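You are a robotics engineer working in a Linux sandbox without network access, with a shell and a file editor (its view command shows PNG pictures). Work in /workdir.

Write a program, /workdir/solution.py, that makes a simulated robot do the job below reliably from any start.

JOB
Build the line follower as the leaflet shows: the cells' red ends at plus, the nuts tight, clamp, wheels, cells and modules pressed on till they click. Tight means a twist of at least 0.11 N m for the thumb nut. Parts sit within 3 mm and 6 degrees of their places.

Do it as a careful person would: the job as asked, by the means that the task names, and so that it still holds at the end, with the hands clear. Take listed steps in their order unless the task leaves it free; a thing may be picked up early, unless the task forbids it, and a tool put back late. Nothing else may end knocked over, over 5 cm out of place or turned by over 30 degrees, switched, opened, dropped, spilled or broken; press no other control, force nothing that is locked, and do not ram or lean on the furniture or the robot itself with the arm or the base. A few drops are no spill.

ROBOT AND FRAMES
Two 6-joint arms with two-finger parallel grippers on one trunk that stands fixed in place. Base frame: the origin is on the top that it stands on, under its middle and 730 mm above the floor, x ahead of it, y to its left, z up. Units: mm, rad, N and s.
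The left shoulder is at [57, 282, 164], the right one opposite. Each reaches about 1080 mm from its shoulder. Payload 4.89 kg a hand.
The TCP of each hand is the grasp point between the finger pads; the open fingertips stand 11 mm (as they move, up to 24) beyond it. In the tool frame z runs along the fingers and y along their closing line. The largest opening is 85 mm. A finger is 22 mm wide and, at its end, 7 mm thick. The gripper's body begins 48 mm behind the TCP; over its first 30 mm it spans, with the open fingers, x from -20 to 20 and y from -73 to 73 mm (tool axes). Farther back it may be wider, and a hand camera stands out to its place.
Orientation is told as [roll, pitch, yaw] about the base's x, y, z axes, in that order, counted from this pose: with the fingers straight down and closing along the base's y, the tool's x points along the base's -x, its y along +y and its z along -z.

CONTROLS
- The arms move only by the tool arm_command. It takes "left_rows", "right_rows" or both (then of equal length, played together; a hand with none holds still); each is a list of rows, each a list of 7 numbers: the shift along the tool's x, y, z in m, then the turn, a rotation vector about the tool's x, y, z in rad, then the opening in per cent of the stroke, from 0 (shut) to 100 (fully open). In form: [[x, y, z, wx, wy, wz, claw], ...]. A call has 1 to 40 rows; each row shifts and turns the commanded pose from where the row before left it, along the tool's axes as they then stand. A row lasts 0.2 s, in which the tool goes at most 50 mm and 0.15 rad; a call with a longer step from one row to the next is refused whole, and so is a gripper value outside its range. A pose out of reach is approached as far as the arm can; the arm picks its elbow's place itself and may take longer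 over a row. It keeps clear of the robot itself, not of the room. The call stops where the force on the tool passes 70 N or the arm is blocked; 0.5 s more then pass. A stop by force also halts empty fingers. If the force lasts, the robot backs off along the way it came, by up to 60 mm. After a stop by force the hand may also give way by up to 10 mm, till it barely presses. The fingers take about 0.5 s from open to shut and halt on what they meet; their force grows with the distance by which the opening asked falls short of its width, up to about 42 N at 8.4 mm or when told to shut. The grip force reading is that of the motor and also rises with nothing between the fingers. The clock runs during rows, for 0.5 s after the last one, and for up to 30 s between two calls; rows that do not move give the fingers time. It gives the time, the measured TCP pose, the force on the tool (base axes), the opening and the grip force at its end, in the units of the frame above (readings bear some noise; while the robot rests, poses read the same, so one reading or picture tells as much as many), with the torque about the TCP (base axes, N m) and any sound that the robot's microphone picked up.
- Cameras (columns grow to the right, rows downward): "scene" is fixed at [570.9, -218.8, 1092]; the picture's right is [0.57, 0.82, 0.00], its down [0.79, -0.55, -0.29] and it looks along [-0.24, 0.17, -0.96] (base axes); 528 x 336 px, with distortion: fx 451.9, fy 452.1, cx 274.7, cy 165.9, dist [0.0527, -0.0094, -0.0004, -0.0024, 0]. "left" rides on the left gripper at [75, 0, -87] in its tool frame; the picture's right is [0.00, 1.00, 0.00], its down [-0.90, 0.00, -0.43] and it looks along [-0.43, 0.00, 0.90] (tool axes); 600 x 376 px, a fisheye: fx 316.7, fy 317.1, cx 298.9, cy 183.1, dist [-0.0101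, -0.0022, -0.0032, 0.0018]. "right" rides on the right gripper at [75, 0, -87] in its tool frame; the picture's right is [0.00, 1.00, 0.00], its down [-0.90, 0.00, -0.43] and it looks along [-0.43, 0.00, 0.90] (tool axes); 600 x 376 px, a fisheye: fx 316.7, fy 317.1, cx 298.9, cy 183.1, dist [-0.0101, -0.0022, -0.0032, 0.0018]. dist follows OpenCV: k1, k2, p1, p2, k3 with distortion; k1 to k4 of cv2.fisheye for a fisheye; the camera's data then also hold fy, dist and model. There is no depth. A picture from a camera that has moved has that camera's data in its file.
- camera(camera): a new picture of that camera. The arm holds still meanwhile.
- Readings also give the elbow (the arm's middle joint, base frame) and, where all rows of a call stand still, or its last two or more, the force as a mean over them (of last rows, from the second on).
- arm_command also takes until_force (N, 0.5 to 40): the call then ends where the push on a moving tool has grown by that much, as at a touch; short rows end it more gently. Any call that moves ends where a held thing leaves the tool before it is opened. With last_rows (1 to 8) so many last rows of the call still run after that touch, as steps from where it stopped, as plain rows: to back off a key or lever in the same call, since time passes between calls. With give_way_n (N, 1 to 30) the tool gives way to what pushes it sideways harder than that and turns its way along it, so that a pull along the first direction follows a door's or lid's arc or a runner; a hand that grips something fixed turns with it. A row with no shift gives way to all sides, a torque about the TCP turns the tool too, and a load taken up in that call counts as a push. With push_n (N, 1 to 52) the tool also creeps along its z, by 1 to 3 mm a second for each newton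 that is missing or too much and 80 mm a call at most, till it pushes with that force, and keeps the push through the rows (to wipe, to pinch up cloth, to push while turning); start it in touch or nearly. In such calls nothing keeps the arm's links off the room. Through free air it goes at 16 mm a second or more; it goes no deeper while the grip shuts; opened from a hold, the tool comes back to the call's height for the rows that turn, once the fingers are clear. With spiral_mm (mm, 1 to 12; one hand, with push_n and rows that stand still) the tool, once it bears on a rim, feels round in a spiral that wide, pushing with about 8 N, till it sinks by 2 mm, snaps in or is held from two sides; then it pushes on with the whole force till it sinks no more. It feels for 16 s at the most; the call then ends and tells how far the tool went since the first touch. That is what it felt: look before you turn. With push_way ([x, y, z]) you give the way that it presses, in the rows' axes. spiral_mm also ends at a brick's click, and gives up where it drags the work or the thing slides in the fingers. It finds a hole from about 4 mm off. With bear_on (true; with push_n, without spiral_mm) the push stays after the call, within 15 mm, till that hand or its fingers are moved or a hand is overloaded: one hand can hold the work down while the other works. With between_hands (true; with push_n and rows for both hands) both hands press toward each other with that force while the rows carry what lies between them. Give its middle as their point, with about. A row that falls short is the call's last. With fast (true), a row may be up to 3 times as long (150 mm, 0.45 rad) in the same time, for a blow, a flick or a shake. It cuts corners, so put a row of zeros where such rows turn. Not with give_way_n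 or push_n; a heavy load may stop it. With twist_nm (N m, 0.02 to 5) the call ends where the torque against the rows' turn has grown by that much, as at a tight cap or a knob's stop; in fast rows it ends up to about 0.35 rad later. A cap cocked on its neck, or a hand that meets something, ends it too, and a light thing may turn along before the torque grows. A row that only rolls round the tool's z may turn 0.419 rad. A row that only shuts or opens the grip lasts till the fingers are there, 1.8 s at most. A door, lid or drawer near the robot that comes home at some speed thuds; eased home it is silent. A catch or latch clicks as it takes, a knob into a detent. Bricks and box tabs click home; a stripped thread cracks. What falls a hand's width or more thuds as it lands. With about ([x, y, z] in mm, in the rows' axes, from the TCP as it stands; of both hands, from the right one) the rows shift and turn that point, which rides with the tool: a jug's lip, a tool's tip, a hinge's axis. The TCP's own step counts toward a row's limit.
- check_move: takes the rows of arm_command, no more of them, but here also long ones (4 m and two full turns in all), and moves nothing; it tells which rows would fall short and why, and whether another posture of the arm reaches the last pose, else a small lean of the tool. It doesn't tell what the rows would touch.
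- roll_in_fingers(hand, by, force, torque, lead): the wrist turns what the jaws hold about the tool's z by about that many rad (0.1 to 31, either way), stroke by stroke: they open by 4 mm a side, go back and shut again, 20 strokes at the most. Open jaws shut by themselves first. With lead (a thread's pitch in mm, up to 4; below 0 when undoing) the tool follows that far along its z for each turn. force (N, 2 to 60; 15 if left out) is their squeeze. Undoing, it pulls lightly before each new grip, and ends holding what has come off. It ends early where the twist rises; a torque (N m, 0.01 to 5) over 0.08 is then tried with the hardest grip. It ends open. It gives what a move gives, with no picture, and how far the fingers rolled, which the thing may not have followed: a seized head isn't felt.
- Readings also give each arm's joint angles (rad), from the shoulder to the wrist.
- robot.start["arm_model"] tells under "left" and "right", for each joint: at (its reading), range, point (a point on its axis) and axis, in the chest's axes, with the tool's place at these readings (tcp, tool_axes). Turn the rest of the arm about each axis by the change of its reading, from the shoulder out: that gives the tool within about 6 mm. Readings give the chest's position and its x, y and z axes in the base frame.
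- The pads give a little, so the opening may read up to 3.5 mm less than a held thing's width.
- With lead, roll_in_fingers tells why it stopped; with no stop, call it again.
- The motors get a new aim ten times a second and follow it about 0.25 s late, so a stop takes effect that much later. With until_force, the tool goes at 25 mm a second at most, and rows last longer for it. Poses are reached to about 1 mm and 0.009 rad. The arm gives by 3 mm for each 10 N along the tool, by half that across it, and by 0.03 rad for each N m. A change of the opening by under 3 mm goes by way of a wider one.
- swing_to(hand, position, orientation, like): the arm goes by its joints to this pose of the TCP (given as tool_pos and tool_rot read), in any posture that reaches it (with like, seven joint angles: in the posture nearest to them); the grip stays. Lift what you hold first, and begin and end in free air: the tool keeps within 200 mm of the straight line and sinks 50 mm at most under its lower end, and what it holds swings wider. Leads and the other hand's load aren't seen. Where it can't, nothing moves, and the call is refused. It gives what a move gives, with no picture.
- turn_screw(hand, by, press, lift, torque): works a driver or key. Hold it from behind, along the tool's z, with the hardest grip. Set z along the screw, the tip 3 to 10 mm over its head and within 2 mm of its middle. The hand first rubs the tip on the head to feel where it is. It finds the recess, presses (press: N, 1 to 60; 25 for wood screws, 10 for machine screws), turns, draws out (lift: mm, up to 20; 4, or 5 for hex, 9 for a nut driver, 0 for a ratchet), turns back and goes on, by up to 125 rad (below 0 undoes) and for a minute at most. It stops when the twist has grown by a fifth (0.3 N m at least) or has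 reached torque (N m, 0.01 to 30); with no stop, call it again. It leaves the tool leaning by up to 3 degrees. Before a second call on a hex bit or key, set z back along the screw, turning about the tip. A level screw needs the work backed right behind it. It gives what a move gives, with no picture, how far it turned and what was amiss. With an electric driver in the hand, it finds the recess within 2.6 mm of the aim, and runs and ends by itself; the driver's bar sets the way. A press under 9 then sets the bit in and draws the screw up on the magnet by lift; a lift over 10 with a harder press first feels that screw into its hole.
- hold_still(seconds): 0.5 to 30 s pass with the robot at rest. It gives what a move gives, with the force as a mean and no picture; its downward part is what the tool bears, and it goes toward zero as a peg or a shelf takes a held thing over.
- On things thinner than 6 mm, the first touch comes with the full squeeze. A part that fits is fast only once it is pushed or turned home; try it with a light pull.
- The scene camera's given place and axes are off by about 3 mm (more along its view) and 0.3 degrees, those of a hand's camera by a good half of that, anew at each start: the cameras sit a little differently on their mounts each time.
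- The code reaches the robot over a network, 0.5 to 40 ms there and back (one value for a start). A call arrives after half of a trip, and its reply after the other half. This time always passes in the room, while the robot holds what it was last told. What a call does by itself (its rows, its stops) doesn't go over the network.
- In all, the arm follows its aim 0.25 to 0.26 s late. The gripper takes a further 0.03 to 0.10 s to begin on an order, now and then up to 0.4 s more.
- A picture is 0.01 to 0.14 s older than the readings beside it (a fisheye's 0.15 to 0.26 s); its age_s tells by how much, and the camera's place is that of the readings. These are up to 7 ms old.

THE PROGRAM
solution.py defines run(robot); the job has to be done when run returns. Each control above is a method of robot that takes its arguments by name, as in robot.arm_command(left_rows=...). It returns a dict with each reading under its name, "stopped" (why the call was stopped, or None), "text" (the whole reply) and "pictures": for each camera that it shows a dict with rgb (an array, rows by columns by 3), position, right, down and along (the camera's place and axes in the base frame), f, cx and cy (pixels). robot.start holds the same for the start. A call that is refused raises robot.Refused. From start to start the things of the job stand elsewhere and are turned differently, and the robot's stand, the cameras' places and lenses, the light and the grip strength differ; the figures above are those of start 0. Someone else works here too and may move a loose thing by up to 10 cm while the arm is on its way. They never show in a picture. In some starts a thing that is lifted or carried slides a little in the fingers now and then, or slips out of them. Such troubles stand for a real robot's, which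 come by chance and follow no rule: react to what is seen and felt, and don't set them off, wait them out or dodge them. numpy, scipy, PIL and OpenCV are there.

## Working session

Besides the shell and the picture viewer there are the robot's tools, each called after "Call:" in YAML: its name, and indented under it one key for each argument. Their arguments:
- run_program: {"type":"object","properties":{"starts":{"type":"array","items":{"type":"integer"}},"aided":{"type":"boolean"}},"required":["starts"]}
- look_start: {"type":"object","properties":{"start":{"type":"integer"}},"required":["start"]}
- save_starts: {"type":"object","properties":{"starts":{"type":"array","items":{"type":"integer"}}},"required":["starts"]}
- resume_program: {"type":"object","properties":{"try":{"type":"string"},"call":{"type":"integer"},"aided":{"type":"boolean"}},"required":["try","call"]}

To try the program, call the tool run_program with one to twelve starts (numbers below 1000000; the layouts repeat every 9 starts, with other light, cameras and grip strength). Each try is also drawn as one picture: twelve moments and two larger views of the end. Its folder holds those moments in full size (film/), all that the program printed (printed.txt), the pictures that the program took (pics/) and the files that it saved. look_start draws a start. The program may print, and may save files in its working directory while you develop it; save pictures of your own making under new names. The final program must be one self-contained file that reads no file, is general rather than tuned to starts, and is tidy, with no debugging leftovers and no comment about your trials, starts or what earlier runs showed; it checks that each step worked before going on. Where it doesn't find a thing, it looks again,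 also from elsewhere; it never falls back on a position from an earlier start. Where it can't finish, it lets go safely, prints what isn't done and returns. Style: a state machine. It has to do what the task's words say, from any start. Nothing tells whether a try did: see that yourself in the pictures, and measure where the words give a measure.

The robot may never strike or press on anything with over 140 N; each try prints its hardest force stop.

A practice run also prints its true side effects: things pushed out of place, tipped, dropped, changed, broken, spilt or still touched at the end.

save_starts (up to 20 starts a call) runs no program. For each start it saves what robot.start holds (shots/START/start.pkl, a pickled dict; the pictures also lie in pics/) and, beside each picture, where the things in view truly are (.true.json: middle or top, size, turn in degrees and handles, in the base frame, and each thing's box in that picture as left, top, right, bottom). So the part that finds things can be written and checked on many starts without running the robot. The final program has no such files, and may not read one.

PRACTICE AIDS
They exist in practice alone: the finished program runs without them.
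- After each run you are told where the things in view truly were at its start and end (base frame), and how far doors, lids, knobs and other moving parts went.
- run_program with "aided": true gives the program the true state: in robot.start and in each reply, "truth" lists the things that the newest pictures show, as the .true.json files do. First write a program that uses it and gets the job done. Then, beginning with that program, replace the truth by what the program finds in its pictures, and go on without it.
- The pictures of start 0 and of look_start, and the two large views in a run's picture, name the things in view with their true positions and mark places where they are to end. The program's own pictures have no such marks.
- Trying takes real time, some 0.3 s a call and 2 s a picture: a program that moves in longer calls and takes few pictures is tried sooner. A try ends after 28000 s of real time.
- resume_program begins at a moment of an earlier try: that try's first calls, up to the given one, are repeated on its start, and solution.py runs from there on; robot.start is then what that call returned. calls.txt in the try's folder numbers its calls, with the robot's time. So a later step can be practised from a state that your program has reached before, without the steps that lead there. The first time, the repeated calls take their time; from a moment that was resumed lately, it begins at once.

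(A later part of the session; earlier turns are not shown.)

```bash
cd /workdir && cat src/f_search.py
```

```text
# ------------------------------------------------------------------------------------------------
# Finding parts that lie about
# ------------------------------------------------------------------------------------------------


def lowest(kind, T):
    return apply(T, kind.shape.skin)[:, 2].min()


def grounded(kind, T, ground):
    return moved(T, Z * (ground - lowest(kind, T)))


@functools.lru_cache(maxsize=None)
def likenesses(kind, spins=16):
    """The turns of a part that leave it looking the same."""
    turns = [np.eye(4)] + [turn(axis, 180) for axis in kind.flips]
    if kind.round_axis is None:
        return turns
    return [T @ turn(kind.round_axis, 360 * k / spins) for T in turns for k in range(spins)]


def offset(kind, A, B):
    """The least step that takes a part from A to where it looks as at B."""
    return min((gap(A, B @ S) for S in likenesses(kind, 90)), key=lambda step: np.linalg.norm(step[3:]))


@functools.lru_cache(maxsize=None)
def rests(kind):
    """The ways a part can lie on a level surface at height 0, upright first."""
    found = []
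    for T in (np.eye(4), turn(Y, 180), turn(X, 90), turn(X, -90), turn(Y, 90), turn(Y, -90)):
        if not any(np.allclose((T @ S)[2], known[2] * [1, 1, 1, 0]) for S in likenesses(kind, 4) for known in found):
            found.append(grounded(kind, T, 0))
    return found


def levelled(kind, T):
    """The nearest pose in which a side of the part is level; its top stays in place."""
    T = max((T @ S for S in likenesses(kind, 90)), key=lambda T: np.abs(T[2, :3]).max())
    k = np.abs(T[2, :3]).argmax()
    up = T[:3, k] * np.sign(T[2, k])
    return nudged(T, np.r_[(up - Z) * kind.shape.high[k], unit(np.cross(up, Z)) * np.radians(angle_between(up, Z))])


def headings(kind, rest, step):
    """The turns about the vertical that tell apart."""
    if kind.round_axis is not None and abs(rest[2, :3] @ kind.round_axis) > 0.9:
        return [0]
    twin = any(np.allclose(turn(Z, 180) @ rest, rest @ S) for S in likenesses(kind, 4))
    return np.arange(0, 180 if twin else 360, step)


def refine_at_rest(thing, sight, others, ground, searches):
    """Fits a part that lies on the ground. Upright parts stand flat; others, and wheels in their chocks, may lean."""
    flat = (abs(thing.pose[2, 2]) > 0.97 or thing.kind is CELL) and thing.kind is not WHEEL
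    sway = 0.02 if flat else 1.5
    for search in searches:
        thing.pose = grounded(thing.kind, thing.pose, ground)
        refine([thing], [sight], others, (8, 8, 0.02, sway, sway, 20), searches=(search,))


class Search:
    """Looks in one picture for parts on the tray that the known things do not explain."""

    def __init__(self, sight, known, ground):
        self.sight, self.known, self.ground = sight, list(known), ground
        grid, kernel = sight.grid(2), np.ones((3, 3), np.uint8)
        depth, paint, owner = (a.reshape(grid.shape[:2]) for a in trace(sight.eye, sight.rays(grid).reshape(-1, 3), known))
        self.depth = cv2.resize(np.minimum(depth, 1e4), sight.clear.shape[::-1], interpolation=cv2.INTER_NEAREST)
        possible = np.stack([cv2.dilate((paint == k).astype(np.uint8), kernel) for k in range(UNKNOWN + 1)], -1)
        rgb, odds, clear = sight.rgb[::2, ::2], sight.odds[::2, ::2], sight.clear[::2, ::2]
        backdrop = colour_odds(rgb[clear & (owner < 0)])[colour_bins(rgb)] * cv2.dilate((owner < 0).astype(np.uint8), kernel)
        expected = np.where(possible, odds, -9).max(2).astype(np.float32)
        expected = np.where(backdrop > 0, np.maximum(expected, backdrop), expected)
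        on_tray = cv2.erode(((owner == 0) & (paint == TRAY_BLUE)).astype(np.uint8), kernel, iterations=2) > 0
        foreign = cv2.morphologyEx((clear & on_tray & (expected < 1.5)).astype(np.uint8), cv2.MORPH_CLOSE, kernel)
        self.foreign = cv2.morphologyEx(foreign, cv2.MORPH_OPEN, kernel)
        self.inside = cv2.erode(clear.astype(np.uint8), kernel, borderValue=0) > 0
        self.gain = np.clip(sight.odds - cv2.resize(expected, sight.clear.shape[::-1])[..., None], -3, 3)
        self.gain *= (sight.clear & sight.shows(sight.grid(1), 0))[..., None]

    def spots(self):
        """The pixels of each patch of foreign colour that shows whole, the largest first."""
        count, labels = cv2.connectedComponents(self.foreign)
        spots = [np.argwhere(labels == k)[:, ::-1] * 2.0 for k in range(1, count) if self.inside[labels == k].all()]
        return sorted((spot for spot in spots if 4 * len(spot) > 50 * self.scale(spot) ** 2), key=len, reverse=True)

    def scale(self, spot):
        """The pixels that a millimetre takes up at this spot."""
        return self.sight.focal[0] / np.linalg.norm(self.sight.on_level(spot.mean(0), self.ground + 10) - self.sight.eye)

    def plausible(self, kind, spot):
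        """Whether the spot's size and colours suit this kind; of a shiny part only an end may stand out."""
        odds, shape = self.sight.at(self.sight.odds, spot), kind.shape
        matching = odds[:, np.setdiff1d(shape.paint, UNKNOWN)].max(1) > np.minimum(odds.max(1) - 1.5, 1.5)
        narrow, long = np.sort(np.array(cv2.minAreaRect(spot.astype(np.float32))[1]) + 2) / self.scale(spot)
        thin, wide, length = np.sort(shape.high - shape.low)
        return (matching.mean() > 0.55 and 0.55 * (thin if MIRROR in shape.paint else length) < long < 2.6 * shape.reach + 4
                and 0.55 * thin < narrow < 1.3 * np.hypot(thin, wide) + 8)

    def slide(self, kind, T, span):
        """The best place within span pixels for a part that is turned like T: its gain and its pose."""
        sight, steps = self.sight, np.unique(np.rint(np.linspace(-span, span, 15)).astype(int))
        points, paint, area = sight.face(Thing(kind, T), 220)
        x, y = (np.clip(a[:, None] + steps, 0, n - 1) for a, n in zip(np.rint(sight.project(points)).astype(int).T, sight.size))
        gain = self.gain[y[:, None], x[:, :, None], paint[:, None, None]].sum(0) * area
        by = steps[list(np.unravel_index(gain.argmax(), gain.shape))]
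        return gain.max(), pose(sight.on_level(sight.project(T[:3, 3]) + by, T[2, 3]), T[:3, :3])

    def match(self, kind, rest, spot):
        """The best poses near the spot for a part that lies this way, with their gains."""
        centre = self.sight.on_level(spot.mean(0), self.ground + rest[2, 3])
        reach = kind.shape.reach * self.scale(spot)
        span = 0.3 * reach + max(reach - np.linalg.norm(np.ptp(spot, axis=0)) / 2, 0)
        coarse = [self.slide(kind, pose(centre) @ turn(Z, heading) @ pose(R=rest[:3, :3]), span)
                  for heading in headings(kind, rest, 15)]
        coarse.sort(key=lambda pair: -pair[0])
        other_way = [pair for pair in coarse if np.abs(pair[1] - coarse[0][1])[:3, :3].max() > 0.7]
        return [max((self.slide(kind, nudged(T, np.r_[0, 0, 0, Z * a]), span / 6) for a in (-0.09, 0, 0.09)),
                    key=lambda pair: pair[0]) for _, T in coarse[:1] + other_way[:1]]

    def identify(self, spot, kinds, fallen):
        """The part that explains the spot best, or None."""
        guesses = []
        for kind in (kind for kind in kinds if self.plausible(kind, spot)):
            for side, rest in enumerate(rests(kind)[:6 if fallen else kind.sides]):
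                likely = 1 if side < kind.sides else 0.85
                guesses += [(gain * likely, likely, Thing(kind, T)) for gain, T in self.match(kind, rest, spot)]
        guesses.sort(key=lambda guess: -guess[0])
        best, most = None, 0
        for gain, likely, thing in guesses[:6]:
            if gain > max(0, 0.7 * guesses[0][0]):
                refine_at_rest(thing, self.sight, self.known, self.ground, (5, 3, 1.5))
                rating = rate(thing, self.sight, self.known)
                merit = likely * rating.gain * (0.5 + rating.edges)
                if rating.good and rating.seen > 0.8 and merit > most and self.covered(spot, thing) > 0.5:
                    best, most = thing, merit
        return best

    def covered(self, spot, thing):
        return np.mean(trace(self.sight.eye, self.sight.rays(spot), [thing])[2] == 0)

    def parts(self, kinds, fallen):
        found = []
        for spot in self.spots():
            if sum(self.covered(spot, thing) for thing in found) < 0.4:
                thing = self.identify(spot, kinds, fallen)
                if thing:
                    found.append(thing), self.known.append(thing)
        return found


@functools.lru_cache(maxsize=None)
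def aspects(kind):
    """Directions all round a part; for each, points that show from there, their paints and the area of one."""
    shape, steps, k = kind.shape, np.linspace(-1, 1, 61), np.arange(200)
    height = (k + 0.5) / 100 - 1
    directions = np.c_[np.sqrt(1 - height ** 2)[:, None] * np.c_[np.cos(2.4 * k), np.sin(2.4 * k)], height]
    found = []
    for direction in directions:
        eye, across = shape.middle + 250 * direction, np.linalg.svd(direction[None])[2][1:]
        rays = unit(shape.middle + shape.reach * combinations(steps, steps) @ across - eye)
        depth, paint = shape.cast(eye, rays)
        hits = np.flatnonzero(np.isfinite(depth))
        chosen = hits[np.linspace(0, len(hits) - 1, 97).astype(int)]
        found.append((eye + rays[chosen] * depth[chosen, None], paint[chosen], len(hits) * (shape.reach / 30) ** 2 / 97))
    return directions, *map(np.array, zip(*found))


class Hunt:
    """Looks in several pictures for one part that may lie any way, on or beside other things."""

    def __init__(self, kind, sights, known, ground):
        self.kind, self.sights, self.known, self.random = kind, sights, known, np.random.default_rng(0)
        self.searches = [Search(sight, known, ground) for sight in sights]

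    @staticmethod
    def lookup(search, image, points, *paints):
        """The image's values where these points show, and zero for hidden ones."""
        sight, pixels = search.sight, search.sight.project(points)
        shown = sight.shows(pixels) & (np.linalg.norm(points - sight.eye, axis=-1) < sight.at(search.depth, pixels) + 1)
        return sight.at(image, pixels, *paints) * shown

    def seeds(self, area, length, width):
        """The points round this pose at which the pictures best agree on the part's paints."""
        shape, paints = self.kind.shape, np.setdiff1d(self.kind.shape.paint, UNKNOWN)
        points = combinations(np.arange(-length, length, 4), np.arange(-width, width, 4), np.arange(4, 110, 4) - area[2, 3])
        points, seeds = apply(area, points), []
        votes = sum(self.lookup(search, gaussian_filter(search.gain[..., paints].max(2), shape.reach / 5), points)
                    for search in self.searches)
        for _ in range(3):
            seeds.append(points[votes.argmax()])
            votes[np.linalg.norm(points - seeds[-1], axis=1) < shape.reach + 8] = -np.inf
        return seeds

    def gains(self, places, turns):
        directions, points, paints, areas = aspects(self.kind)
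        total = 0
        for search in self.searches:
            k = (np.einsum("ni,nij->nj", search.sight.eye - places, turns) @ directions.T).argmax(1)
            shown = points[k] @ turns.transpose(0, 2, 1) + places[:, None]
            total += areas[k] * self.lookup(search, search.gain, shown, paints[k]).sum(1)
        return total

    def climb(self, places, turns, keep):
        """Improves the best of these poses by ever smaller random steps; the best comes first."""
        best = np.argsort(-self.gains(places, turns))[:keep]
        places, turns, rows = places[best], turns[best], np.arange(keep)
        for size in 0.3 * 0.82 ** np.arange(14):
            steps = self.random.normal(0, size, (keep, 24, 6)) * (np.arange(24) > 0)[:, None]
            places = (places[:, None] + steps[..., :3] * (4 + self.kind.shape.reach / 3)).reshape(-1, 3)
            turns = Rotation.from_rotvec(steps[..., 3:].reshape(-1, 3)).as_matrix() @ np.repeat(turns, 24, 0)
            gains = self.gains(places, turns)
            best = 24 * rows + gains.reshape(keep, 24).argmax(1)
            best = best[np.argsort(-gains[best])]
            places, turns = places[best], turns[best]
        return places, turns

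    def guesses(self, seed):
        """Likely poses at the seed: the best of many random ones, and that one turned onto its other sides."""
        shape, turns = self.kind.shape, Rotation.random(4000, self.random).as_matrix()
        inside = 0.7 * self.random.uniform(shape.low, shape.high, (4000, 3))
        places, turns = self.climb(seed - np.einsum("nij,nj->ni", turns, inside), turns, 30)
        return zip(*self.climb(np.tile(places[0], (24, 1)), turns[0] @ Rotation.create_group("O").as_matrix(), 24))

    def judged(self, guess, sway, likely):
        """The part fitted to the edges near this guess, and its merit, which is zero for a poor fit.

        A pose counts for less where it sinks into other things, and a little more where it is upright."""
        thing = Thing(self.kind, guess, stray=True)
        refine([thing], self.sights, self.known, (6, 6, 6, sway, sway, 15), searches=(5, 3, 2, 1.5))
        ratings = [rate(thing, sight, self.known) for sight in self.sights]
        edges = sum(rating.edges * rating.seen for rating in ratings) / (sum(rating.seen for rating in ratings) + 0.1)
        skin = apply(thing.pose, self.kind.shape.skin)
        sunk = any(other.kind.shape.touches(apply(inverse(other.pose), skin), np.full(len(skin), -1.5)) for other in self.known)
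        likely *= (0.8 if sunk else 1) * (1.05 if thing.pose[2, 2] > 0.9 else 1)
        note("  hunt", thing, likely * sum(rating.gain for rating in ratings), "%.2f" % edges)
        return thing, (edges > 0.5) * edges * likely * max(sum(rating.gain for rating in ratings), 0)

    def find(self, place, hint):
        """The part near this place or at the hinted pose, or None. The hint and level poses are the likelier ones."""
        seeds = self.seeds(pose(place), 130, 130) + [hint[:3, 3] + 5 * Z]
        note("seeds", *seeds)
        poses = np.array([pose(*guess) for seed in seeds for guess in self.guesses(seed)])
        gains, distinct = self.gains(poses[:, :3, 3], poses[:, :3, :3]), []
        for T in poses[np.argsort(-gains)][:np.sum(gains > gains.max() / 2)]:
            if all(np.linalg.norm(offset(self.kind, T, other) * [1, 1, 1, 10, 10, 10]) > 5 for other in distinct):
                distinct.append(T)
        resting = [thing.pose for search in self.searches for thing in search.parts([self.kind], True)]
        level = [levelled(self.kind, T) for T in resting[:2] + distinct[:4]]
        guesses = [(hint, 0.05, 1.4)] + [(T, 0.05, 1.2) for T in level] + [(T, 15, 1) for T in [hint] + resting + distinct[:8]]
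        thing, merit = max((self.judged(*guess) for guess in guesses), key=lambda pair: pair[1])
        return thing if merit else None


def red_plates(view):
    """Where a red plate of the chassis' size shows on blue, as poses that may be half a turn off."""
    r, g, b = np.moveaxis(view.rgb, -1, 0)
    red = cv2.morphologyEx(((r > 1.7 * g) & (r > 1.7 * b) & (r > 50)).astype(np.uint8), cv2.MORPH_OPEN, np.ones((2, 2)))
    count, labels = cv2.connectedComponents(cv2.morphologyEx(red, cv2.MORPH_CLOSE, np.ones((11, 11))))
    found = []
    for k in np.flatnonzero(np.bincount(labels.ravel(), minlength=count)[1:] > 300) + 1:
        patch = (labels == k).astype(np.uint8)
        points = view.on_level(np.argwhere(patch)[:, ::-1].astype(float), PLATE_HEIGHT)[:, :2]
        centre, (wide, long), heading = cv2.minAreaRect(points.astype(np.float32))
        round_it = bluish(view.rgb)[cv2.dilate(patch, np.ones((21, 21))) > patch].mean()
        if 65 < min(wide, long) < 150 < max(wide, long) < 250 and round_it > 0.25:
            found.append((round_it, shift(*centre, PLATE_HEIGHT) @ turn(Z, heading + 90 * (wide > long))))
    return [T for _, T in sorted(found, key=lambda pair: -pair[0])]
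```

Call:
run_program:
  starts: [4136,17137,90138,250139,333140,471141,520142,600143,712144,845145,901146,999147]

```text
start 4136: the program ran to its end; ended at 1118 s after 632 calls; force stops 0; side effects: none; picture: runs/044_start4136/film.png
truly, at the start (base frame, mm): drive motor middle [274.0, -100.0, 20.0], turned 135.0 degrees; drive motor middle [553.0, 179.0, 20.0], turned 135.0 degrees; top deck middle [152.0, -138.0, 17.0], turned 45.0 degrees; deck pillar middle [244.0, -279.0, 27.0], turned 45.0 degrees; deck pillar middle [281.0, -243.0, 27.0], turned 45.0 degrees; deck pillar middle [317.0, -206.0, 27.0], turned 45.0 degrees; deck pillar middle [354.0, -169.0, 27.0], turned 45.0 degrees; motor clamp middle [539.0, 352.0, 14.0], turned 45.0 degrees; drive wheel middle [196.0, -30.0, 37.0], turned 135.0 degrees; drive wheel middle [482.0, 257.0, 37.0], turned 135.0 degrees; robot cell middle [578.0, 313.0, 18.0], turned 45.0 degrees; robot cell middle [617.0, 274.0, 18.0], turned -135.0 degrees; line sensor middle [407.0, -117.0, 15.0], turned 45.0 degrees; thumb nut middle [633.0, 88.0, 16.0], turned 45.0 degrees; thumb nut middle [670.0, 125.0, 16.0], turned 45.0 degrees; thumb nut middle [706.0, 162.0, 16.0], turned 45.0 degrees
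truly, at the end (base frame, mm): drive motor middle [350.0, 47.0, 39.0], turned 135.0 degrees; drive motor middle [405.0, 103.0, 39.0], turned 135.0 degrees; top deck middle [399.0, 53.0, 71.0], turned 45.0 degrees; deck pillar middle [476.0, 26.0, 46.0], turned 66.0 degrees; deck pillar middle [428.0, -23.0, 46.0], turned 46.0 degrees; deck pillar middle [370.0, 130.0, 46.0], turned 48.0 degrees; motor clamp middle [378.0, 75.0, 56.0], turned 45.0 degrees; drive wheel middle [324.0, 49.0, 39.0], turned 135.0 degrees; drive wheel middle [403.0, 129.0, 39.0], turned 135.0 degrees; robot cell middle [415.0, 38.0, 39.0], turned 46.0 degrees; robot cell middle [437.0, 16.0, 39.0], turned 46.0 degrees; line sensor middle [469.0, -16.0, 34.0], turned 46.0 degrees; thumb nut middle [323.0, 82.0, 75.0], turned 43.0 degrees; thumb nut middle [371.0, 130.0, 75.0], turned 18.0 degrees; thumb nut middle [476.0, 25.0, 75.0], turned 10.0 degrees; thumb nut middle [428.0, -23.0, 75.0], turned 8.0 degrees
inspect: the pillar 4 is not in its place
The line follower is built.

start 17137: the program ran to its end; ended at 1171 s after 685 calls; force stops 0; side effects: none; picture: runs/044_start17137/film.png
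truly, at the start (base frame, mm): drive motor middle [203.0, -171.0, 20.0], turned 135.0 degrees; drive motor middle [482.0, 108.0, 20.0], turned 135.0 degrees; top deck middle [81.0, -209.0, 17.0], turned 45.0 degrees; deck pillar middle [173.0, -350.0, 27.0], turned 45.0 degrees; deck pillar middle [210.0, -313.0, 27.0], turned 45.0 degrees; deck pillar middle [247.0, -276.0, 27.0], turned 45.0 degrees; deck pillar middle [284.0, -240.0, 27.0], turned 45.0 degrees; motor clamp middle [468.0, 281.0, 14.0], turned 45.0 degrees; drive wheel middle [125.0, -100.0, 37.0], turned 135.0 degrees; drive wheel middle [411.0, 186.0, 37.0], turned 135.0 degrees; robot cell middle [508.0, 242.0, 18.0], turned 45.0 degrees; robot cell middle [547.0, 203.0, 18.0], turned -135.0 degrees; line sensor middle [336.0, -187.0, 15.0], turned 45.0 degrees; thumb nut middle [562.0, 18.0, 16.0], turned 45.0 degrees; thumb nut middle [599.0, 54.0, 16.0], turned 45.0 degrees; thumb nut middle [636.0, 91.0, 16.0], turned 45.0 degrees
truly, at the end (base frame, mm): drive motor middle [280.0, -25.0, 39.0], turned 135.0 degrees; drive motor middle [335.0, 32.0, 39.0], turned 135.0 degrees; top deck middle [329.0, -17.0, 71.0], turned 45.0 degrees; deck pillar middle [406.0, -45.0, 46.0], turned 49.0 degrees; deck pillar middle [358.0, -94.0, 46.0], turned 27.0 degrees; motor clamp middle [308.0, 3.0, 56.0], turned 45.0 degrees; drive wheel middle [254.0, -23.0, 39.0], turned 135.0 degrees; drive wheel middle [333.0, 58.0, 39.0], turned 135.0 degrees; robot cell middle [345.0, -33.0, 39.0], turned 45.0 degrees; robot cell middle [367.0, -55.0, 39.0], turned 46.0 degrees; line sensor middle [399.0, -86.0, 34.0], turned 46.0 degrees; thumb nut middle [300.0, 59.0, 75.0], turned 32.0 degrees; thumb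 nut middle [358.0, -94.0, 75.0], turned 1.0 degrees; thumb nut middle [406.0, -45.0, 75.0], turned 13.0 degrees; thumb nut middle [253.0, 10.0, 75.0], turned 39.0 degrees; robot controller middle [329.0, -17.0, 79.0], turned 46.0 degrees
The line follower is built.

start 90138: the program ran to its end; ended at 601 s after 306 calls; force stops 0; side effects: none; picture: runs/044_start90138/film.png
truly, at the start (base frame, mm): drive motor middle [203.0, -171.0, 20.0], turned 135.0 degrees; drive motor middle [482.0, 108.0, 20.0], turned 135.0 degrees; top deck middle [81.0, -209.0, 17.0], turned 45.0 degrees; deck pillar middle [173.0, -350.0, 27.0], turned 45.0 degrees; deck pillar middle [210.0, -313.0, 27.0], turned 45.0 degrees; deck pillar middle [247.0, -276.0, 27.0], turned 45.0 degrees; deck pillar middle [284.0, -240.0, 27.0], turned 45.0 degrees; motor clamp middle [468.0, 281.0, 14.0], turned 45.0 degrees; drive wheel middle [125.0, -100.0, 37.0], turned 135.0 degrees; drive wheel middle [411.0, 186.0, 37.0], turned 135.0 degrees; robot cell middle [508.0, 242.0, 18.0], turned 45.0 degrees; robot cell middle [547.0, 203.0, 18.0], turned -135.0 degrees; line sensor middle [336.0, -187.0, 15.0], turned 45.0 degrees; thumb nut middle [562.0, 18.0, 16.0], turned 45.0 degrees; thumb nut middle [599.0, 54.0, 16.0], turned 45.0 degrees; thumb nut middle [636.0, 91.0, 16.0], turned 45.0 degrees
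truly, at the end (base frame, mm): drive motor middle [280.0, -25.0, 39.0], turned 135.0 degrees; drive motor middle [335.0, 31.0, 39.0], turned 135.0 degrees; top deck middle [81.0, -209.0, 17.0], turned 45.0 degrees; deck pillar middle [173.0, -350.0, 27.0], turned 45.0 degrees; deck pillar middle [210.0, -313.0, 27.0], turned 45.0 degrees; deck pillar middle [247.0, -276.0, 27.0], turned 45.0 degrees; deck pillar middle [284.0, -240.0, 27.0], turned 45.0 degrees; motor clamp middle [308.0, 3.0, 56.0], turned 45.0 degrees; drive wheel middle [254.0, -23.0, 39.0], turned 135.0 degrees; drive wheel middle [333.0, 56.0, 39.0], turned 135.0 degrees; robot cell middle [533.0, 216.0, 18.0], turned 45.0 degrees; robot cell middle [547.0, 203.0, 18.0], turned -135.0 degrees; line sensor middle [398.0, -88.0, 34.0], turned 45.0 degrees; thumb nut middle [562.0, 18.0, 16.0], turned 45.0 degrees; thumb nut middle [599.0, 54.0, 16.0], turned 45.0 degrees; thumb nut middle [636.0, 91.0, 16.0], turned 45.0 degrees
carry: the cell slipped out
choose: there is no way to take the cell 1
choose: there is no way to take the cell 1
choose: there is no way to take the cell 1
choose: there is no way to take the cell 1
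choose: there is no way to take the cell 1
choose: there is no way to take the cell 1
choose: there is no way to take the cell 1
choose: there is no way to take the cell 1
Not done: cell 1, cell 2, pillar 1, pillar 2, pillar 3, pillar 4, top deck, thumb nut 1, thumb nut 2, thumb nut 3, thumb nut 4, sonar, motor driver, controller

start 250139: the program ran to its end; ended at 1173 s after 677 calls; force stops 0; side effects: none; picture: runs/044_start250139/film.png
truly, at the start (base frame, mm): drive motor middle [274.0, -100.0, 20.0], turned 135.0 degrees; drive motor middle [553.0, 179.0, 20.0], turned 135.0 degrees; top deck middle [152.0, -138.0, 17.0], turned 45.0 degrees; deck pillar middle [244.0, -279.0, 27.0], turned 45.0 degrees; deck pillar middle [281.0, -243.0, 27.0], turned 45.0 degrees; deck pillar middle [317.0, -206.0, 27.0], turned 45.0 degrees; deck pillar middle [354.0, -169.0, 27.0], turned 45.0 degrees; motor clamp middle [539.0, 352.0, 14.0], turned 45.0 degrees; drive wheel middle [196.0, -30.0, 37.0], turned 135.0 degrees; drive wheel middle [482.0, 257.0, 37.0], turned 135.0 degrees; robot cell middle [578.0, 313.0, 18.0], turned 45.0 degrees; robot cell middle [617.0, 274.0, 18.0], turned -135.0 degrees; line sensor middle [407.0, -117.0, 15.0], turned 45.0 degrees; thumb nut middle [633.0, 88.0, 16.0], turned 45.0 degrees; thumb nut middle [670.0, 125.0, 16.0], turned 45.0 degrees; thumb nut middle [706.0, 162.0, 16.0], turned 45.0 degrees
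truly, at the end (base frame, mm): drive motor middle [350.0, 46.0, 39.0], turned 135.0 degrees; drive motor middle [406.0, 102.0, 39.0], turned 135.0 degrees; top deck middle [399.0, 53.0, 71.0], turned 46.0 degrees; deck pillar middle [476.0, 25.0, 46.0], turned 49.0 degrees; deck pillar middle [428.0, -23.0, 46.0], turned 39.0 degrees; deck pillar middle [323.0, 80.0, 46.0], turned 73.0 degrees; deck pillar middle [370.0, 129.0, 46.0], turned 45.0 degrees; motor clamp middle [378.0, 74.0, 56.0], turned 45.0 degrees; drive wheel middle [324.0, 48.0, 39.0], turned 135.0 degrees; drive wheel middle [404.0, 128.0, 39.0], turned 135.0 degrees; robot cell middle [415.0, 37.0, 39.0], turned 45.0 degrees; robot cell middle [437.0, 16.0, 40.0], turned 45.0 degrees; line sensor middle [469.0, -16.0, 34.0], turned 46.0 degrees; thumb nut middle [371.0, 129.0, 75.0], turned 18.0 degrees; thumb nut middle [323.0, 81.0, 75.0], turned 45.0 degrees; thumb nut middle [476.0, 25.0, 75.0], turned 18.0 degrees
inspect: the pillar 4 is not in its place
The line follower is built.

start 333140: the program ran to its end; ended at 1240 s after 708 calls; force stops 0; side effects: none; picture: runs/044_start333140/film.png
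truly, at the start (base frame, mm): drive motor middle [274.0, -100.0, 20.0], turned 135.0 degrees; drive motor middle [553.0, 179.0, 20.0], turned 135.0 degrees; top deck middle [152.0, -138.0, 17.0], turned 45.0 degrees; deck pillar middle [244.0, -279.0, 27.0], turned 45.0 degrees; deck pillar middle [281.0, -243.0, 27.0], turned 45.0 degrees; deck pillar middle [317.0, -206.0, 27.0], turned 45.0 degrees; deck pillar middle [354.0, -169.0, 27.0], turned 45.0 degrees; motor clamp middle [539.0, 352.0, 14.0], turned 45.0 degrees; drive wheel middle [196.0, -30.0, 37.0], turned 135.0 degrees; drive wheel middle [482.0, 257.0, 37.0], turned 135.0 degrees; robot cell middle [578.0, 313.0, 18.0], turned 45.0 degrees; robot cell middle [617.0, 274.0, 18.0], turned -135.0 degrees; line sensor middle [407.0, -117.0, 15.0], turned 45.0 degrees; thumb nut middle [633.0, 88.0, 16.0], turned 45.0 degrees; thumb nut middle [670.0, 125.0, 16.0], turned 45.0 degrees; thumb nut middle [706.0, 162.0, 16.0], turned 45.0 degrees
truly, at the end (base frame, mm): drive motor middle [350.0, 46.0, 39.0], turned 135.0 degrees; drive motor middle [405.0, 103.0, 39.0], turned 135.0 degrees; top deck middle [399.0, 53.0, 71.0], turned 45.0 degrees; deck pillar middle [475.0, 25.0, 46.0], turned 64.0 degrees; deck pillar middle [428.0, -23.0, 46.0], turned 45.0 degrees; deck pillar middle [323.0, 81.0, 46.0], turned 68.0 degrees; motor clamp middle [378.0, 74.0, 56.0], turned 45.0 degrees; drive wheel middle [324.0, 48.0, 39.0], turned 135.0 degrees; drive wheel middle [404.0, 129.0, 39.0], turned 135.0 degrees; robot cell middle [415.0, 38.0, 39.0], turned 45.0 degrees; robot cell middle [437.0, 16.0, 40.0], turned 46.0 degrees; line sensor middle [469.0, -16.0, 34.0], turned 45.0 degrees;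 thumb nut middle [323.0, 81.0, 75.0], turned 38.0 degrees; thumb nut middle [371.0, 129.0, 75.0], turned 17.0 degrees; thumb nut middle [476.0, 25.0, 75.0], turned 9.0 degrees; thumb nut middle [428.0, -23.0, 75.0], turned 134.0 degrees
carry: the top deck slipped out
grasp: the thumb nut is not between the fingers
The line follower is built.

start 471141: the program ran to its end; ended at 1079 s after 616 calls; force stops 0; side effects: none; picture: runs/044_start471141/film.png
truly, at the start (base frame, mm): drive motor middle [203.0, -171.0, 20.0], turned 135.0 degrees; drive motor middle [482.0, 108.0, 20.0], turned 135.0 degrees; top deck middle [81.0, -209.0, 17.0], turned 45.0 degrees; deck pillar middle [173.0, -350.0, 27.0], turned 45.0 degrees; deck pillar middle [210.0, -313.0, 27.0], turned 45.0 degrees; deck pillar middle [247.0, -276.0, 27.0], turned 45.0 degrees; deck pillar middle [284.0, -240.0, 27.0], turned 45.0 degrees; motor clamp middle [468.0, 281.0, 14.0], turned 45.0 degrees; drive wheel middle [125.0, -100.0, 37.0], turned 135.0 degrees; drive wheel middle [411.0, 186.0, 37.0], turned 135.0 degrees; robot cell middle [508.0, 242.0, 18.0], turned 45.0 degrees; robot cell middle [547.0, 203.0, 18.0], turned -135.0 degrees; line sensor middle [336.0, -187.0, 15.0], turned 45.0 degrees; thumb nut middle [562.0, 18.0, 16.0], turned 45.0 degrees; thumb nut middle [599.0, 54.0, 16.0], turned 45.0 degrees; thumb nut middle [636.0, 91.0, 16.0], turned 45.0 degrees
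truly, at the end (base frame, mm): drive motor middle [278.0, -24.0, 39.0], turned 135.0 degrees; drive motor middle [334.0, 32.0, 39.0], turned 135.0 degrees; top deck middle [327.0, -18.0, 71.0], turned 45.0 degrees; deck pillar middle [404.0, -46.0, 46.0], turned 51.0 degrees; deck pillar middle [356.0, -94.0, 46.0], turned 25.0 degrees; motor clamp middle [307.0, 3.0, 56.0], turned 45.0 degrees; drive wheel middle [252.0, -22.0, 39.0], turned 135.0 degrees; drive wheel middle [332.0, 58.0, 39.0], turned 135.0 degrees; robot cell middle [343.0, -33.0, 40.0], turned 45.0 degrees; robot cell middle [365.0, -55.0, 40.0], turned 45.0 degrees; line sensor middle [397.0, -87.0, 34.0], turned 45.0 degrees; thumb nut middle [251.0, 11.0, 75.0], turned 39.0 degrees; thumb nut middle [404.0, -46.0, 75.0], turned 22.0 degrees; thumb nut middle [300.0, 59.0, 75.0], turned 41.0 degrees; thumb nut middle [356.0, -94.0, 75.0], turned 4.0 degrees; robot controller middle [327.0, -18.0, 79.0], turned 45.0 degrees
The line follower is built.

start 520142: the program ran to its end; ended at 1387 s after 784 calls; force stops 0; side effects: none; picture: runs/044_start520142/film.png
truly, at the start (base frame, mm): drive motor middle [274.0, -100.0, 20.0], turned 135.0 degrees; drive motor middle [553.0, 179.0, 20.0], turned 135.0 degrees; top deck middle [152.0, -138.0, 17.0], turned 45.0 degrees; deck pillar middle [244.0, -279.0, 27.0], turned 45.0 degrees; deck pillar middle [281.0, -243.0, 27.0], turned 45.0 degrees; deck pillar middle [317.0, -206.0, 27.0], turned 45.0 degrees; deck pillar middle [354.0, -169.0, 27.0], turned 45.0 degrees; motor clamp middle [539.0, 352.0, 14.0], turned 45.0 degrees; drive wheel middle [196.0, -30.0, 37.0], turned 135.0 degrees; drive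 wheel middle [482.0, 257.0, 37.0], turned 135.0 degrees; robot cell middle [578.0, 313.0, 18.0], turned 45.0 degrees; robot cell middle [617.0, 274.0, 18.0], turned -135.0 degrees; line sensor middle [407.0, -117.0, 15.0], turned 45.0 degrees; thumb nut middle [633.0, 88.0, 16.0], turned 45.0 degrees; thumb nut middle [670.0, 125.0, 16.0], turned 45.0 degrees; thumb nut middle [706.0, 162.0, 16.0], turned 45.0 degrees
truly, at the end (base frame, mm): drive motor middle [349.0, 47.0, 39.0], turned 135.0 degrees; drive motor middle [405.0, 103.0, 39.0], turned 135.0 degrees; top deck middle [399.0, 53.0, 71.0], turned 45.0 degrees; deck pillar middle [475.0, 25.0, 46.0], turned 19.0 degrees; deck pillar middle [428.0, -24.0, 46.0], turned 40.0 degrees; deck pillar middle [370.0, 129.0, 46.0], turned 40.0 degrees; motor clamp middle [378.0, 74.0, 56.0], turned 45.0 degrees; drive wheel middle [324.0, 48.0, 39.0], turned 135.0 degrees; drive wheel middle [403.0, 129.0, 39.0], turned 135.0 degrees; robot cell middle [415.0, 38.0, 39.0], turned 45.0 degrees; robot cell middle [437.0, 16.0, 39.0], turned 45.0 degrees; line sensor middle [469.0, -16.0, 34.0], turned 45.0 degrees; thumb nut middle [323.0, 81.0, 75.0], turned 42.0 degrees; thumb nut middle [371.0, 129.0, 75.0], turned 33.0 degrees; thumb nut middle [476.0, 25.0, 75.0], turned -54.0 degrees; thumb nut middle [428.0, -23.0, 75.0], turned 13.0 degrees
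tighten: the nut is not on its stud
carry: the controller slipped out
The line follower is built.

start 600143: the program ran to its end; ended at 1168 s after 670 calls; force stops 0; side effects: none; picture: runs/044_start600143/film.png
truly, at the start (base frame, mm): drive motor middle [274.0, -100.0, 20.0], turned 135.0 degrees; drive motor middle [553.0, 179.0, 20.0], turned 135.0 degrees; top deck middle [152.0, -138.0, 17.0], turned 45.0 degrees; deck pillar middle [244.0, -279.0, 27.0], turned 45.0 degrees; deck pillar middle [281.0, -243.0, 27.0], turned 45.0 degrees; deck pillar middle [317.0, -206.0, 27.0], turned 45.0 degrees; deck pillar middle [354.0, -169.0, 27.0], turned 45.0 degrees; motor clamp middle [539.0, 352.0, 14.0], turned 45.0 degrees; drive wheel middle [196.0, -30.0, 37.0], turned 135.0 degrees; drive wheel middle [482.0, 257.0, 37.0], turned 135.0 degrees; robot cell middle [578.0, 313.0, 18.0], turned 45.0 degrees; robot cell middle [617.0, 274.0, 18.0], turned -135.0 degrees; line sensor middle [407.0, -117.0, 15.0], turned 45.0 degrees; thumb nut middle [633.0, 88.0, 16.0], turned 45.0 degrees; thumb nut middle [670.0, 125.0, 16.0], turned 45.0 degrees; thumb nut middle [706.0, 162.0, 16.0], turned 45.0 degrees
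truly, at the end (base frame, mm): drive motor middle [349.0, 46.0, 39.0], turned 136.0 degrees; drive motor middle [404.0, 103.0, 39.0], turned 136.0 degrees; top deck middle [398.0, 53.0, 71.0], turned 46.0 degrees; deck pillar middle [475.0, 26.0, 46.0], turned 46.0 degrees; deck pillar middle [428.0, -23.0, 46.0], turned 80.0 degrees; deck pillar middle [369.0, 129.0, 46.0], turned 42.0 degrees; motor clamp middle [378.0, 74.0, 56.0], turned 46.0 degrees; drive wheel middle [324.0, 48.0, 39.0], turned 136.0 degrees; drive wheel middle [402.0, 129.0, 39.0], turned 136.0 degrees; robot cell middle [415.0, 38.0, 39.0], turned 46.0 degrees; robot cell middle [437.0, 16.0, 40.0], turned 46.0 degrees; line sensor middle [469.0, -15.0, 34.0], turned 46.0 degrees; thumb nut middle [476.0, 26.0, 75.0], turned 18.0 degrees; thumb nut middle [322.0, 81.0, 75.0], turned 43.0 degrees; thumb nut middle [370.0, 129.0, 75.0], turned 26.0 degrees; thumb nut middle [428.0, -23.0, 75.0], turned 5.0 degrees
survey: not every controller was found
The line follower is built.

start 712144: the program ran to its end; ended at 1130 s after 647 calls; force stops 0; side effects: none; picture: runs/044_start712144/film.png
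truly, at the start (base frame, mm): drive motor middle [203.0, -171.0, 20.0], turned 135.0 degrees; drive motor middle [482.0, 108.0, 20.0], turned 135.0 degrees; top deck middle [81.0, -209.0, 17.0], turned 45.0 degrees; deck pillar middle [173.0, -350.0, 27.0], turned 45.0 degrees; deck pillar middle [210.0, -313.0, 27.0], turned 45.0 degrees; deck pillar middle [247.0, -276.0, 27.0], turned 45.0 degrees; deck pillar middle [284.0, -240.0, 27.0], turned 45.0 degrees; motor clamp middle [468.0, 281.0, 14.0], turned 45.0 degrees; drive wheel middle [125.0, -100.0, 37.0], turned 135.0 degrees; drive wheel middle [411.0, 186.0, 37.0], turned 135.0 degrees; robot cell middle [508.0, 242.0, 18.0], turned 45.0 degrees; robot cell middle [547.0, 203.0, 18.0], turned -135.0 degrees; line sensor middle [336.0, -187.0, 15.0], turned 45.0 degrees; thumb nut middle [562.0, 18.0, 16.0], turned 45.0 degrees; thumb nut middle [599.0, 54.0, 16.0], turned 45.0 degrees; thumb nut middle [636.0, 91.0, 16.0], turned 45.0 degrees
truly, at the end (base frame, mm): drive motor middle [279.0, -24.0, 39.0], turned 135.0 degrees; drive motor middle [334.0, 32.0, 39.0], turned 135.0 degrees; top deck middle [328.0, -17.0, 71.0], turned 45.0 degrees; deck pillar middle [405.0, -46.0, 46.0], turned 68.0 degrees; deck pillar middle [357.0, -93.0, 46.0], turned 63.0 degrees; motor clamp middle [307.0, 4.0, 56.0], turned 45.0 degrees; drive wheel middle [253.0, -22.0, 39.0], turned -42.0 degrees; drive wheel middle [333.0, 58.0, 39.0], turned 136.0 degrees; robot cell middle [344.0, -33.0, 39.0], turned 45.0 degrees; robot cell middle [366.0, -55.0, 39.0], turned 45.0 degrees; line sensor middle [398.0, -86.0, 34.0], turned 45.0 degrees; thumb nut middle [252.0, 11.0, 75.0], turned 44.0 degrees; thumb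 nut middle [357.0, -94.0, 75.0], turned 10.0 degrees; thumb nut middle [405.0, -45.0, 75.0], turned 22.0 degrees; thumb nut middle [300.0, 59.0, 75.0], turned 38.0 degrees; robot controller middle [328.0, -17.0, 79.0], turned 45.0 degrees
carry: the wheel slipped out
The line follower is built.

start 845145: the program ran to its end; ended at 1350 s after 753 calls; force stops 0; side effects: none; picture: runs/044_start845145/film.png
truly, at the start (base frame, mm): drive motor middle [203.0, -171.0, 20.0], turned 135.0 degrees; drive motor middle [482.0, 108.0, 20.0], turned 135.0 degrees; top deck middle [81.0, -209.0, 17.0], turned 45.0 degrees; deck pillar middle [173.0, -350.0, 27.0], turned 45.0 degrees; deck pillar middle [210.0, -313.0, 27.0], turned 45.0 degrees; deck pillar middle [247.0, -276.0, 27.0], turned 45.0 degrees; deck pillar middle [284.0, -240.0, 27.0], turned 45.0 degrees; motor clamp middle [468.0, 281.0, 14.0], turned 45.0 degrees; drive wheel middle [125.0, -100.0, 37.0], turned 135.0 degrees; drive wheel middle [411.0, 186.0, 37.0], turned 135.0 degrees; robot cell middle [508.0, 242.0, 18.0], turned 45.0 degrees; robot cell middle [547.0, 203.0, 18.0], turned -135.0 degrees; line sensor middle [336.0, -187.0, 15.0], turned 45.0 degrees; thumb nut middle [562.0, 18.0, 16.0], turned 45.0 degrees; thumb nut middle [599.0, 54.0, 16.0], turned 45.0 degrees; thumb nut middle [636.0, 91.0, 16.0], turned 45.0 degrees
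truly, at the end (base frame, mm): drive motor middle [279.0, -25.0, 39.0], turned 135.0 degrees; drive motor middle [334.0, 32.0, 39.0], turned 135.0 degrees; top deck middle [328.0, -18.0, 71.0], turned 46.0 degrees; deck pillar middle [404.0, -46.0, 46.0], turned 25.0 degrees; deck pillar middle [357.0, -93.0, 46.0], turned 29.0 degrees; motor clamp middle [307.0, 3.0, 56.0], turned 45.0 degrees; drive wheel middle [253.0, -23.0, 39.0], turned 135.0 degrees; drive wheel middle [332.0, 58.0, 39.0], turned 136.0 degrees; robot cell middle [344.0, -33.0, 39.0], turned 45.0 degrees; robot cell middle [366.0, -55.0, 39.0], turned 46.0 degrees; line sensor middle [398.0, -87.0, 34.0], turned 46.0 degrees; thumb nut middle [405.0, -45.0, 75.0], turned 9.0 degrees; thumb nut middle [252.0, 10.0, 75.0], turned 45.0 degrees; thumb nut middle [357.0, -94.0, 75.0], turned -41.0 degrees; thumb nut middle [300.0, 58.0, 75.0], turned 26.0 degrees; robot controller middle [328.0, -18.0, 79.0], turned 46.0 degrees
grasp: the motor is not between the fingers
carry: the cell slipped out
carry: the pillar slipped out
carry: the pillar slipped out
carry: the thumb nut slipped out
The line follower is built.

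start 901146: the program ran to its end; ended at 1120 s after 641 calls; force stops 0; side effects: none; picture: runs/044_start901146/film.png
truly, at the start (base frame, mm): drive motor middle [203.0, -171.0, 20.0], turned 135.0 degrees; drive motor middle [482.0, 108.0, 20.0], turned 135.0 degrees; top deck middle [81.0, -209.0, 17.0], turned 45.0 degrees; deck pillar middle [173.0, -350.0, 27.0], turned 45.0 degrees; deck pillar middle [210.0, -313.0, 27.0], turned 45.0 degrees; deck pillar middle [247.0, -276.0, 27.0], turned 45.0 degrees; deck pillar middle [284.0, -240.0, 27.0], turned 45.0 degrees; motor clamp middle [468.0, 281.0, 14.0], turned 45.0 degrees; drive wheel middle [125.0, -100.0, 37.0], turned 135.0 degrees; drive wheel middle [411.0, 186.0, 37.0], turned 135.0 degrees; robot cell middle [508.0, 242.0, 18.0], turned 45.0 degrees; robot cell middle [547.0, 203.0, 18.0], turned -135.0 degrees; line sensor middle [336.0, -187.0, 15.0], turned 45.0 degrees; thumb nut middle [562.0, 18.0, 16.0], turned 45.0 degrees; thumb nut middle [599.0, 54.0, 16.0], turned 45.0 degrees; thumb nut middle [636.0, 91.0, 16.0], turned 45.0 degrees
truly, at the end (base frame, mm): drive motor middle [279.0, -25.0, 39.0], turned 135.0 degrees; drive motor middle [335.0, 32.0, 39.0], turned 135.0 degrees; top deck middle [329.0, -18.0, 71.0], turned 45.0 degrees; deck pillar middle [405.0, -46.0, 46.0], turned 64.0 degrees; deck pillar middle [357.0, -94.0, 46.0], turned 28.0 degrees; motor clamp middle [307.0, 3.0, 56.0], turned 45.0 degrees; drive wheel middle [253.0, -23.0, 39.0], turned 135.0 degrees; drive wheel middle [333.0, 58.0, 39.0], turned 135.0 degrees; robot cell middle [344.0, -33.0, 39.0], turned 46.0 degrees; robot cell middle [366.0, -55.0, 39.0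], turned 45.0 degrees; line sensor middle [398.0, -87.0, 34.0], turned 46.0 degrees; thumb nut middle [252.0, 10.0, 75.0], turned 36.0 degrees; thumb nut middle [357.0, -94.0, 75.0], turned 11.0 degrees; thumb nut middle [300.0, 58.0, 75.0], turned 35.0 degrees; thumb nut middle [405.0, -46.0, 75.0], turned 13.0 degrees; robot controller middle [329.0, -18.0, 79.0], turned 45.0 degrees
grasp: the line sensor is not between the fingers
The line follower is built.

start 999147: the program ran to its end; ended at 1163 s after 671 calls; force stops 0; side effects: none; picture: runs/044_start999147/film.png
truly, at the start (base frame, mm): drive motor middle [203.0, -171.0, 20.0], turned 135.0 degrees; drive motor middle [482.0, 108.0, 20.0], turned 135.0 degrees; top deck middle [81.0, -209.0, 17.0], turned 45.0 degrees; deck pillar middle [173.0, -350.0, 27.0], turned 45.0 degrees; deck pillar middle [210.0, -313.0, 27.0], turned 45.0 degrees; deck pillar middle [247.0, -276.0, 27.0], turned 45.0 degrees; deck pillar middle [284.0, -240.0, 27.0], turned 45.0 degrees; motor clamp middle [468.0, 281.0, 14.0], turned 45.0 degrees; drive wheel middle [125.0, -100.0, 37.0], turned 135.0 degrees; drive wheel middle [411.0, 186.0, 37.0], turned 135.0 degrees; robot cell middle [508.0, 242.0, 18.0], turned 45.0 degrees; robot cell middle [547.0, 203.0, 18.0], turned -135.0 degrees; line sensor middle [336.0, -187.0, 15.0], turned 45.0 degrees; thumb nut middle [562.0, 18.0, 16.0], turned 45.0 degrees; thumb nut middle [599.0, 54.0, 16.0], turned 45.0 degrees; thumb nut middle [636.0, 91.0, 16.0], turned 45.0 degrees
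truly, at the end (base frame, mm): drive motor middle [279.0, -24.0, 39.0], turned 135.0 degrees; drive motor middle [334.0, 32.0, 39.0], turned 135.0 degrees; top deck middle [328.0, -18.0, 71.0], turned 46.0 degrees; deck pillar middle [405.0, -46.0, 46.0], turned 65.0 degrees; deck pillar middle [357.0, -94.0, 46.0], turned 43.0 degrees; motor clamp middle [307.0, 3.0, 56.0], turned 45.0 degrees; drive wheel middle [253.0, -23.0, 39.0], turned 135.0 degrees; drive wheel middle [332.0, 58.0, 39.0], turned 135.0 degrees; robot cell middle [344.0, -33.0, 39.0], turned 45.0 degrees; robot cell middle [366.0, -55.0, 39.0], turned 45.0 degrees; line sensor middle [398.0, -87.0, 34.0], turned 46.0 degrees; thumb nut middle [252.0, 10.0, 75.0], turned 45.0 degrees; thumb nut middle [300.0, 58.0, 75.0], turned 22.0 degrees; thumb nut middle [405.0, -46.0, 75.0], turned 20.0 degrees; thumb nut middle [357.0, -94.0, 75.0], turned -3.0 degrees; robot controller middle [328.0, -18.0, 79.0], turned 45.0 degrees
grasp: the line sensor is not between the fingers
The line follower is built.
```

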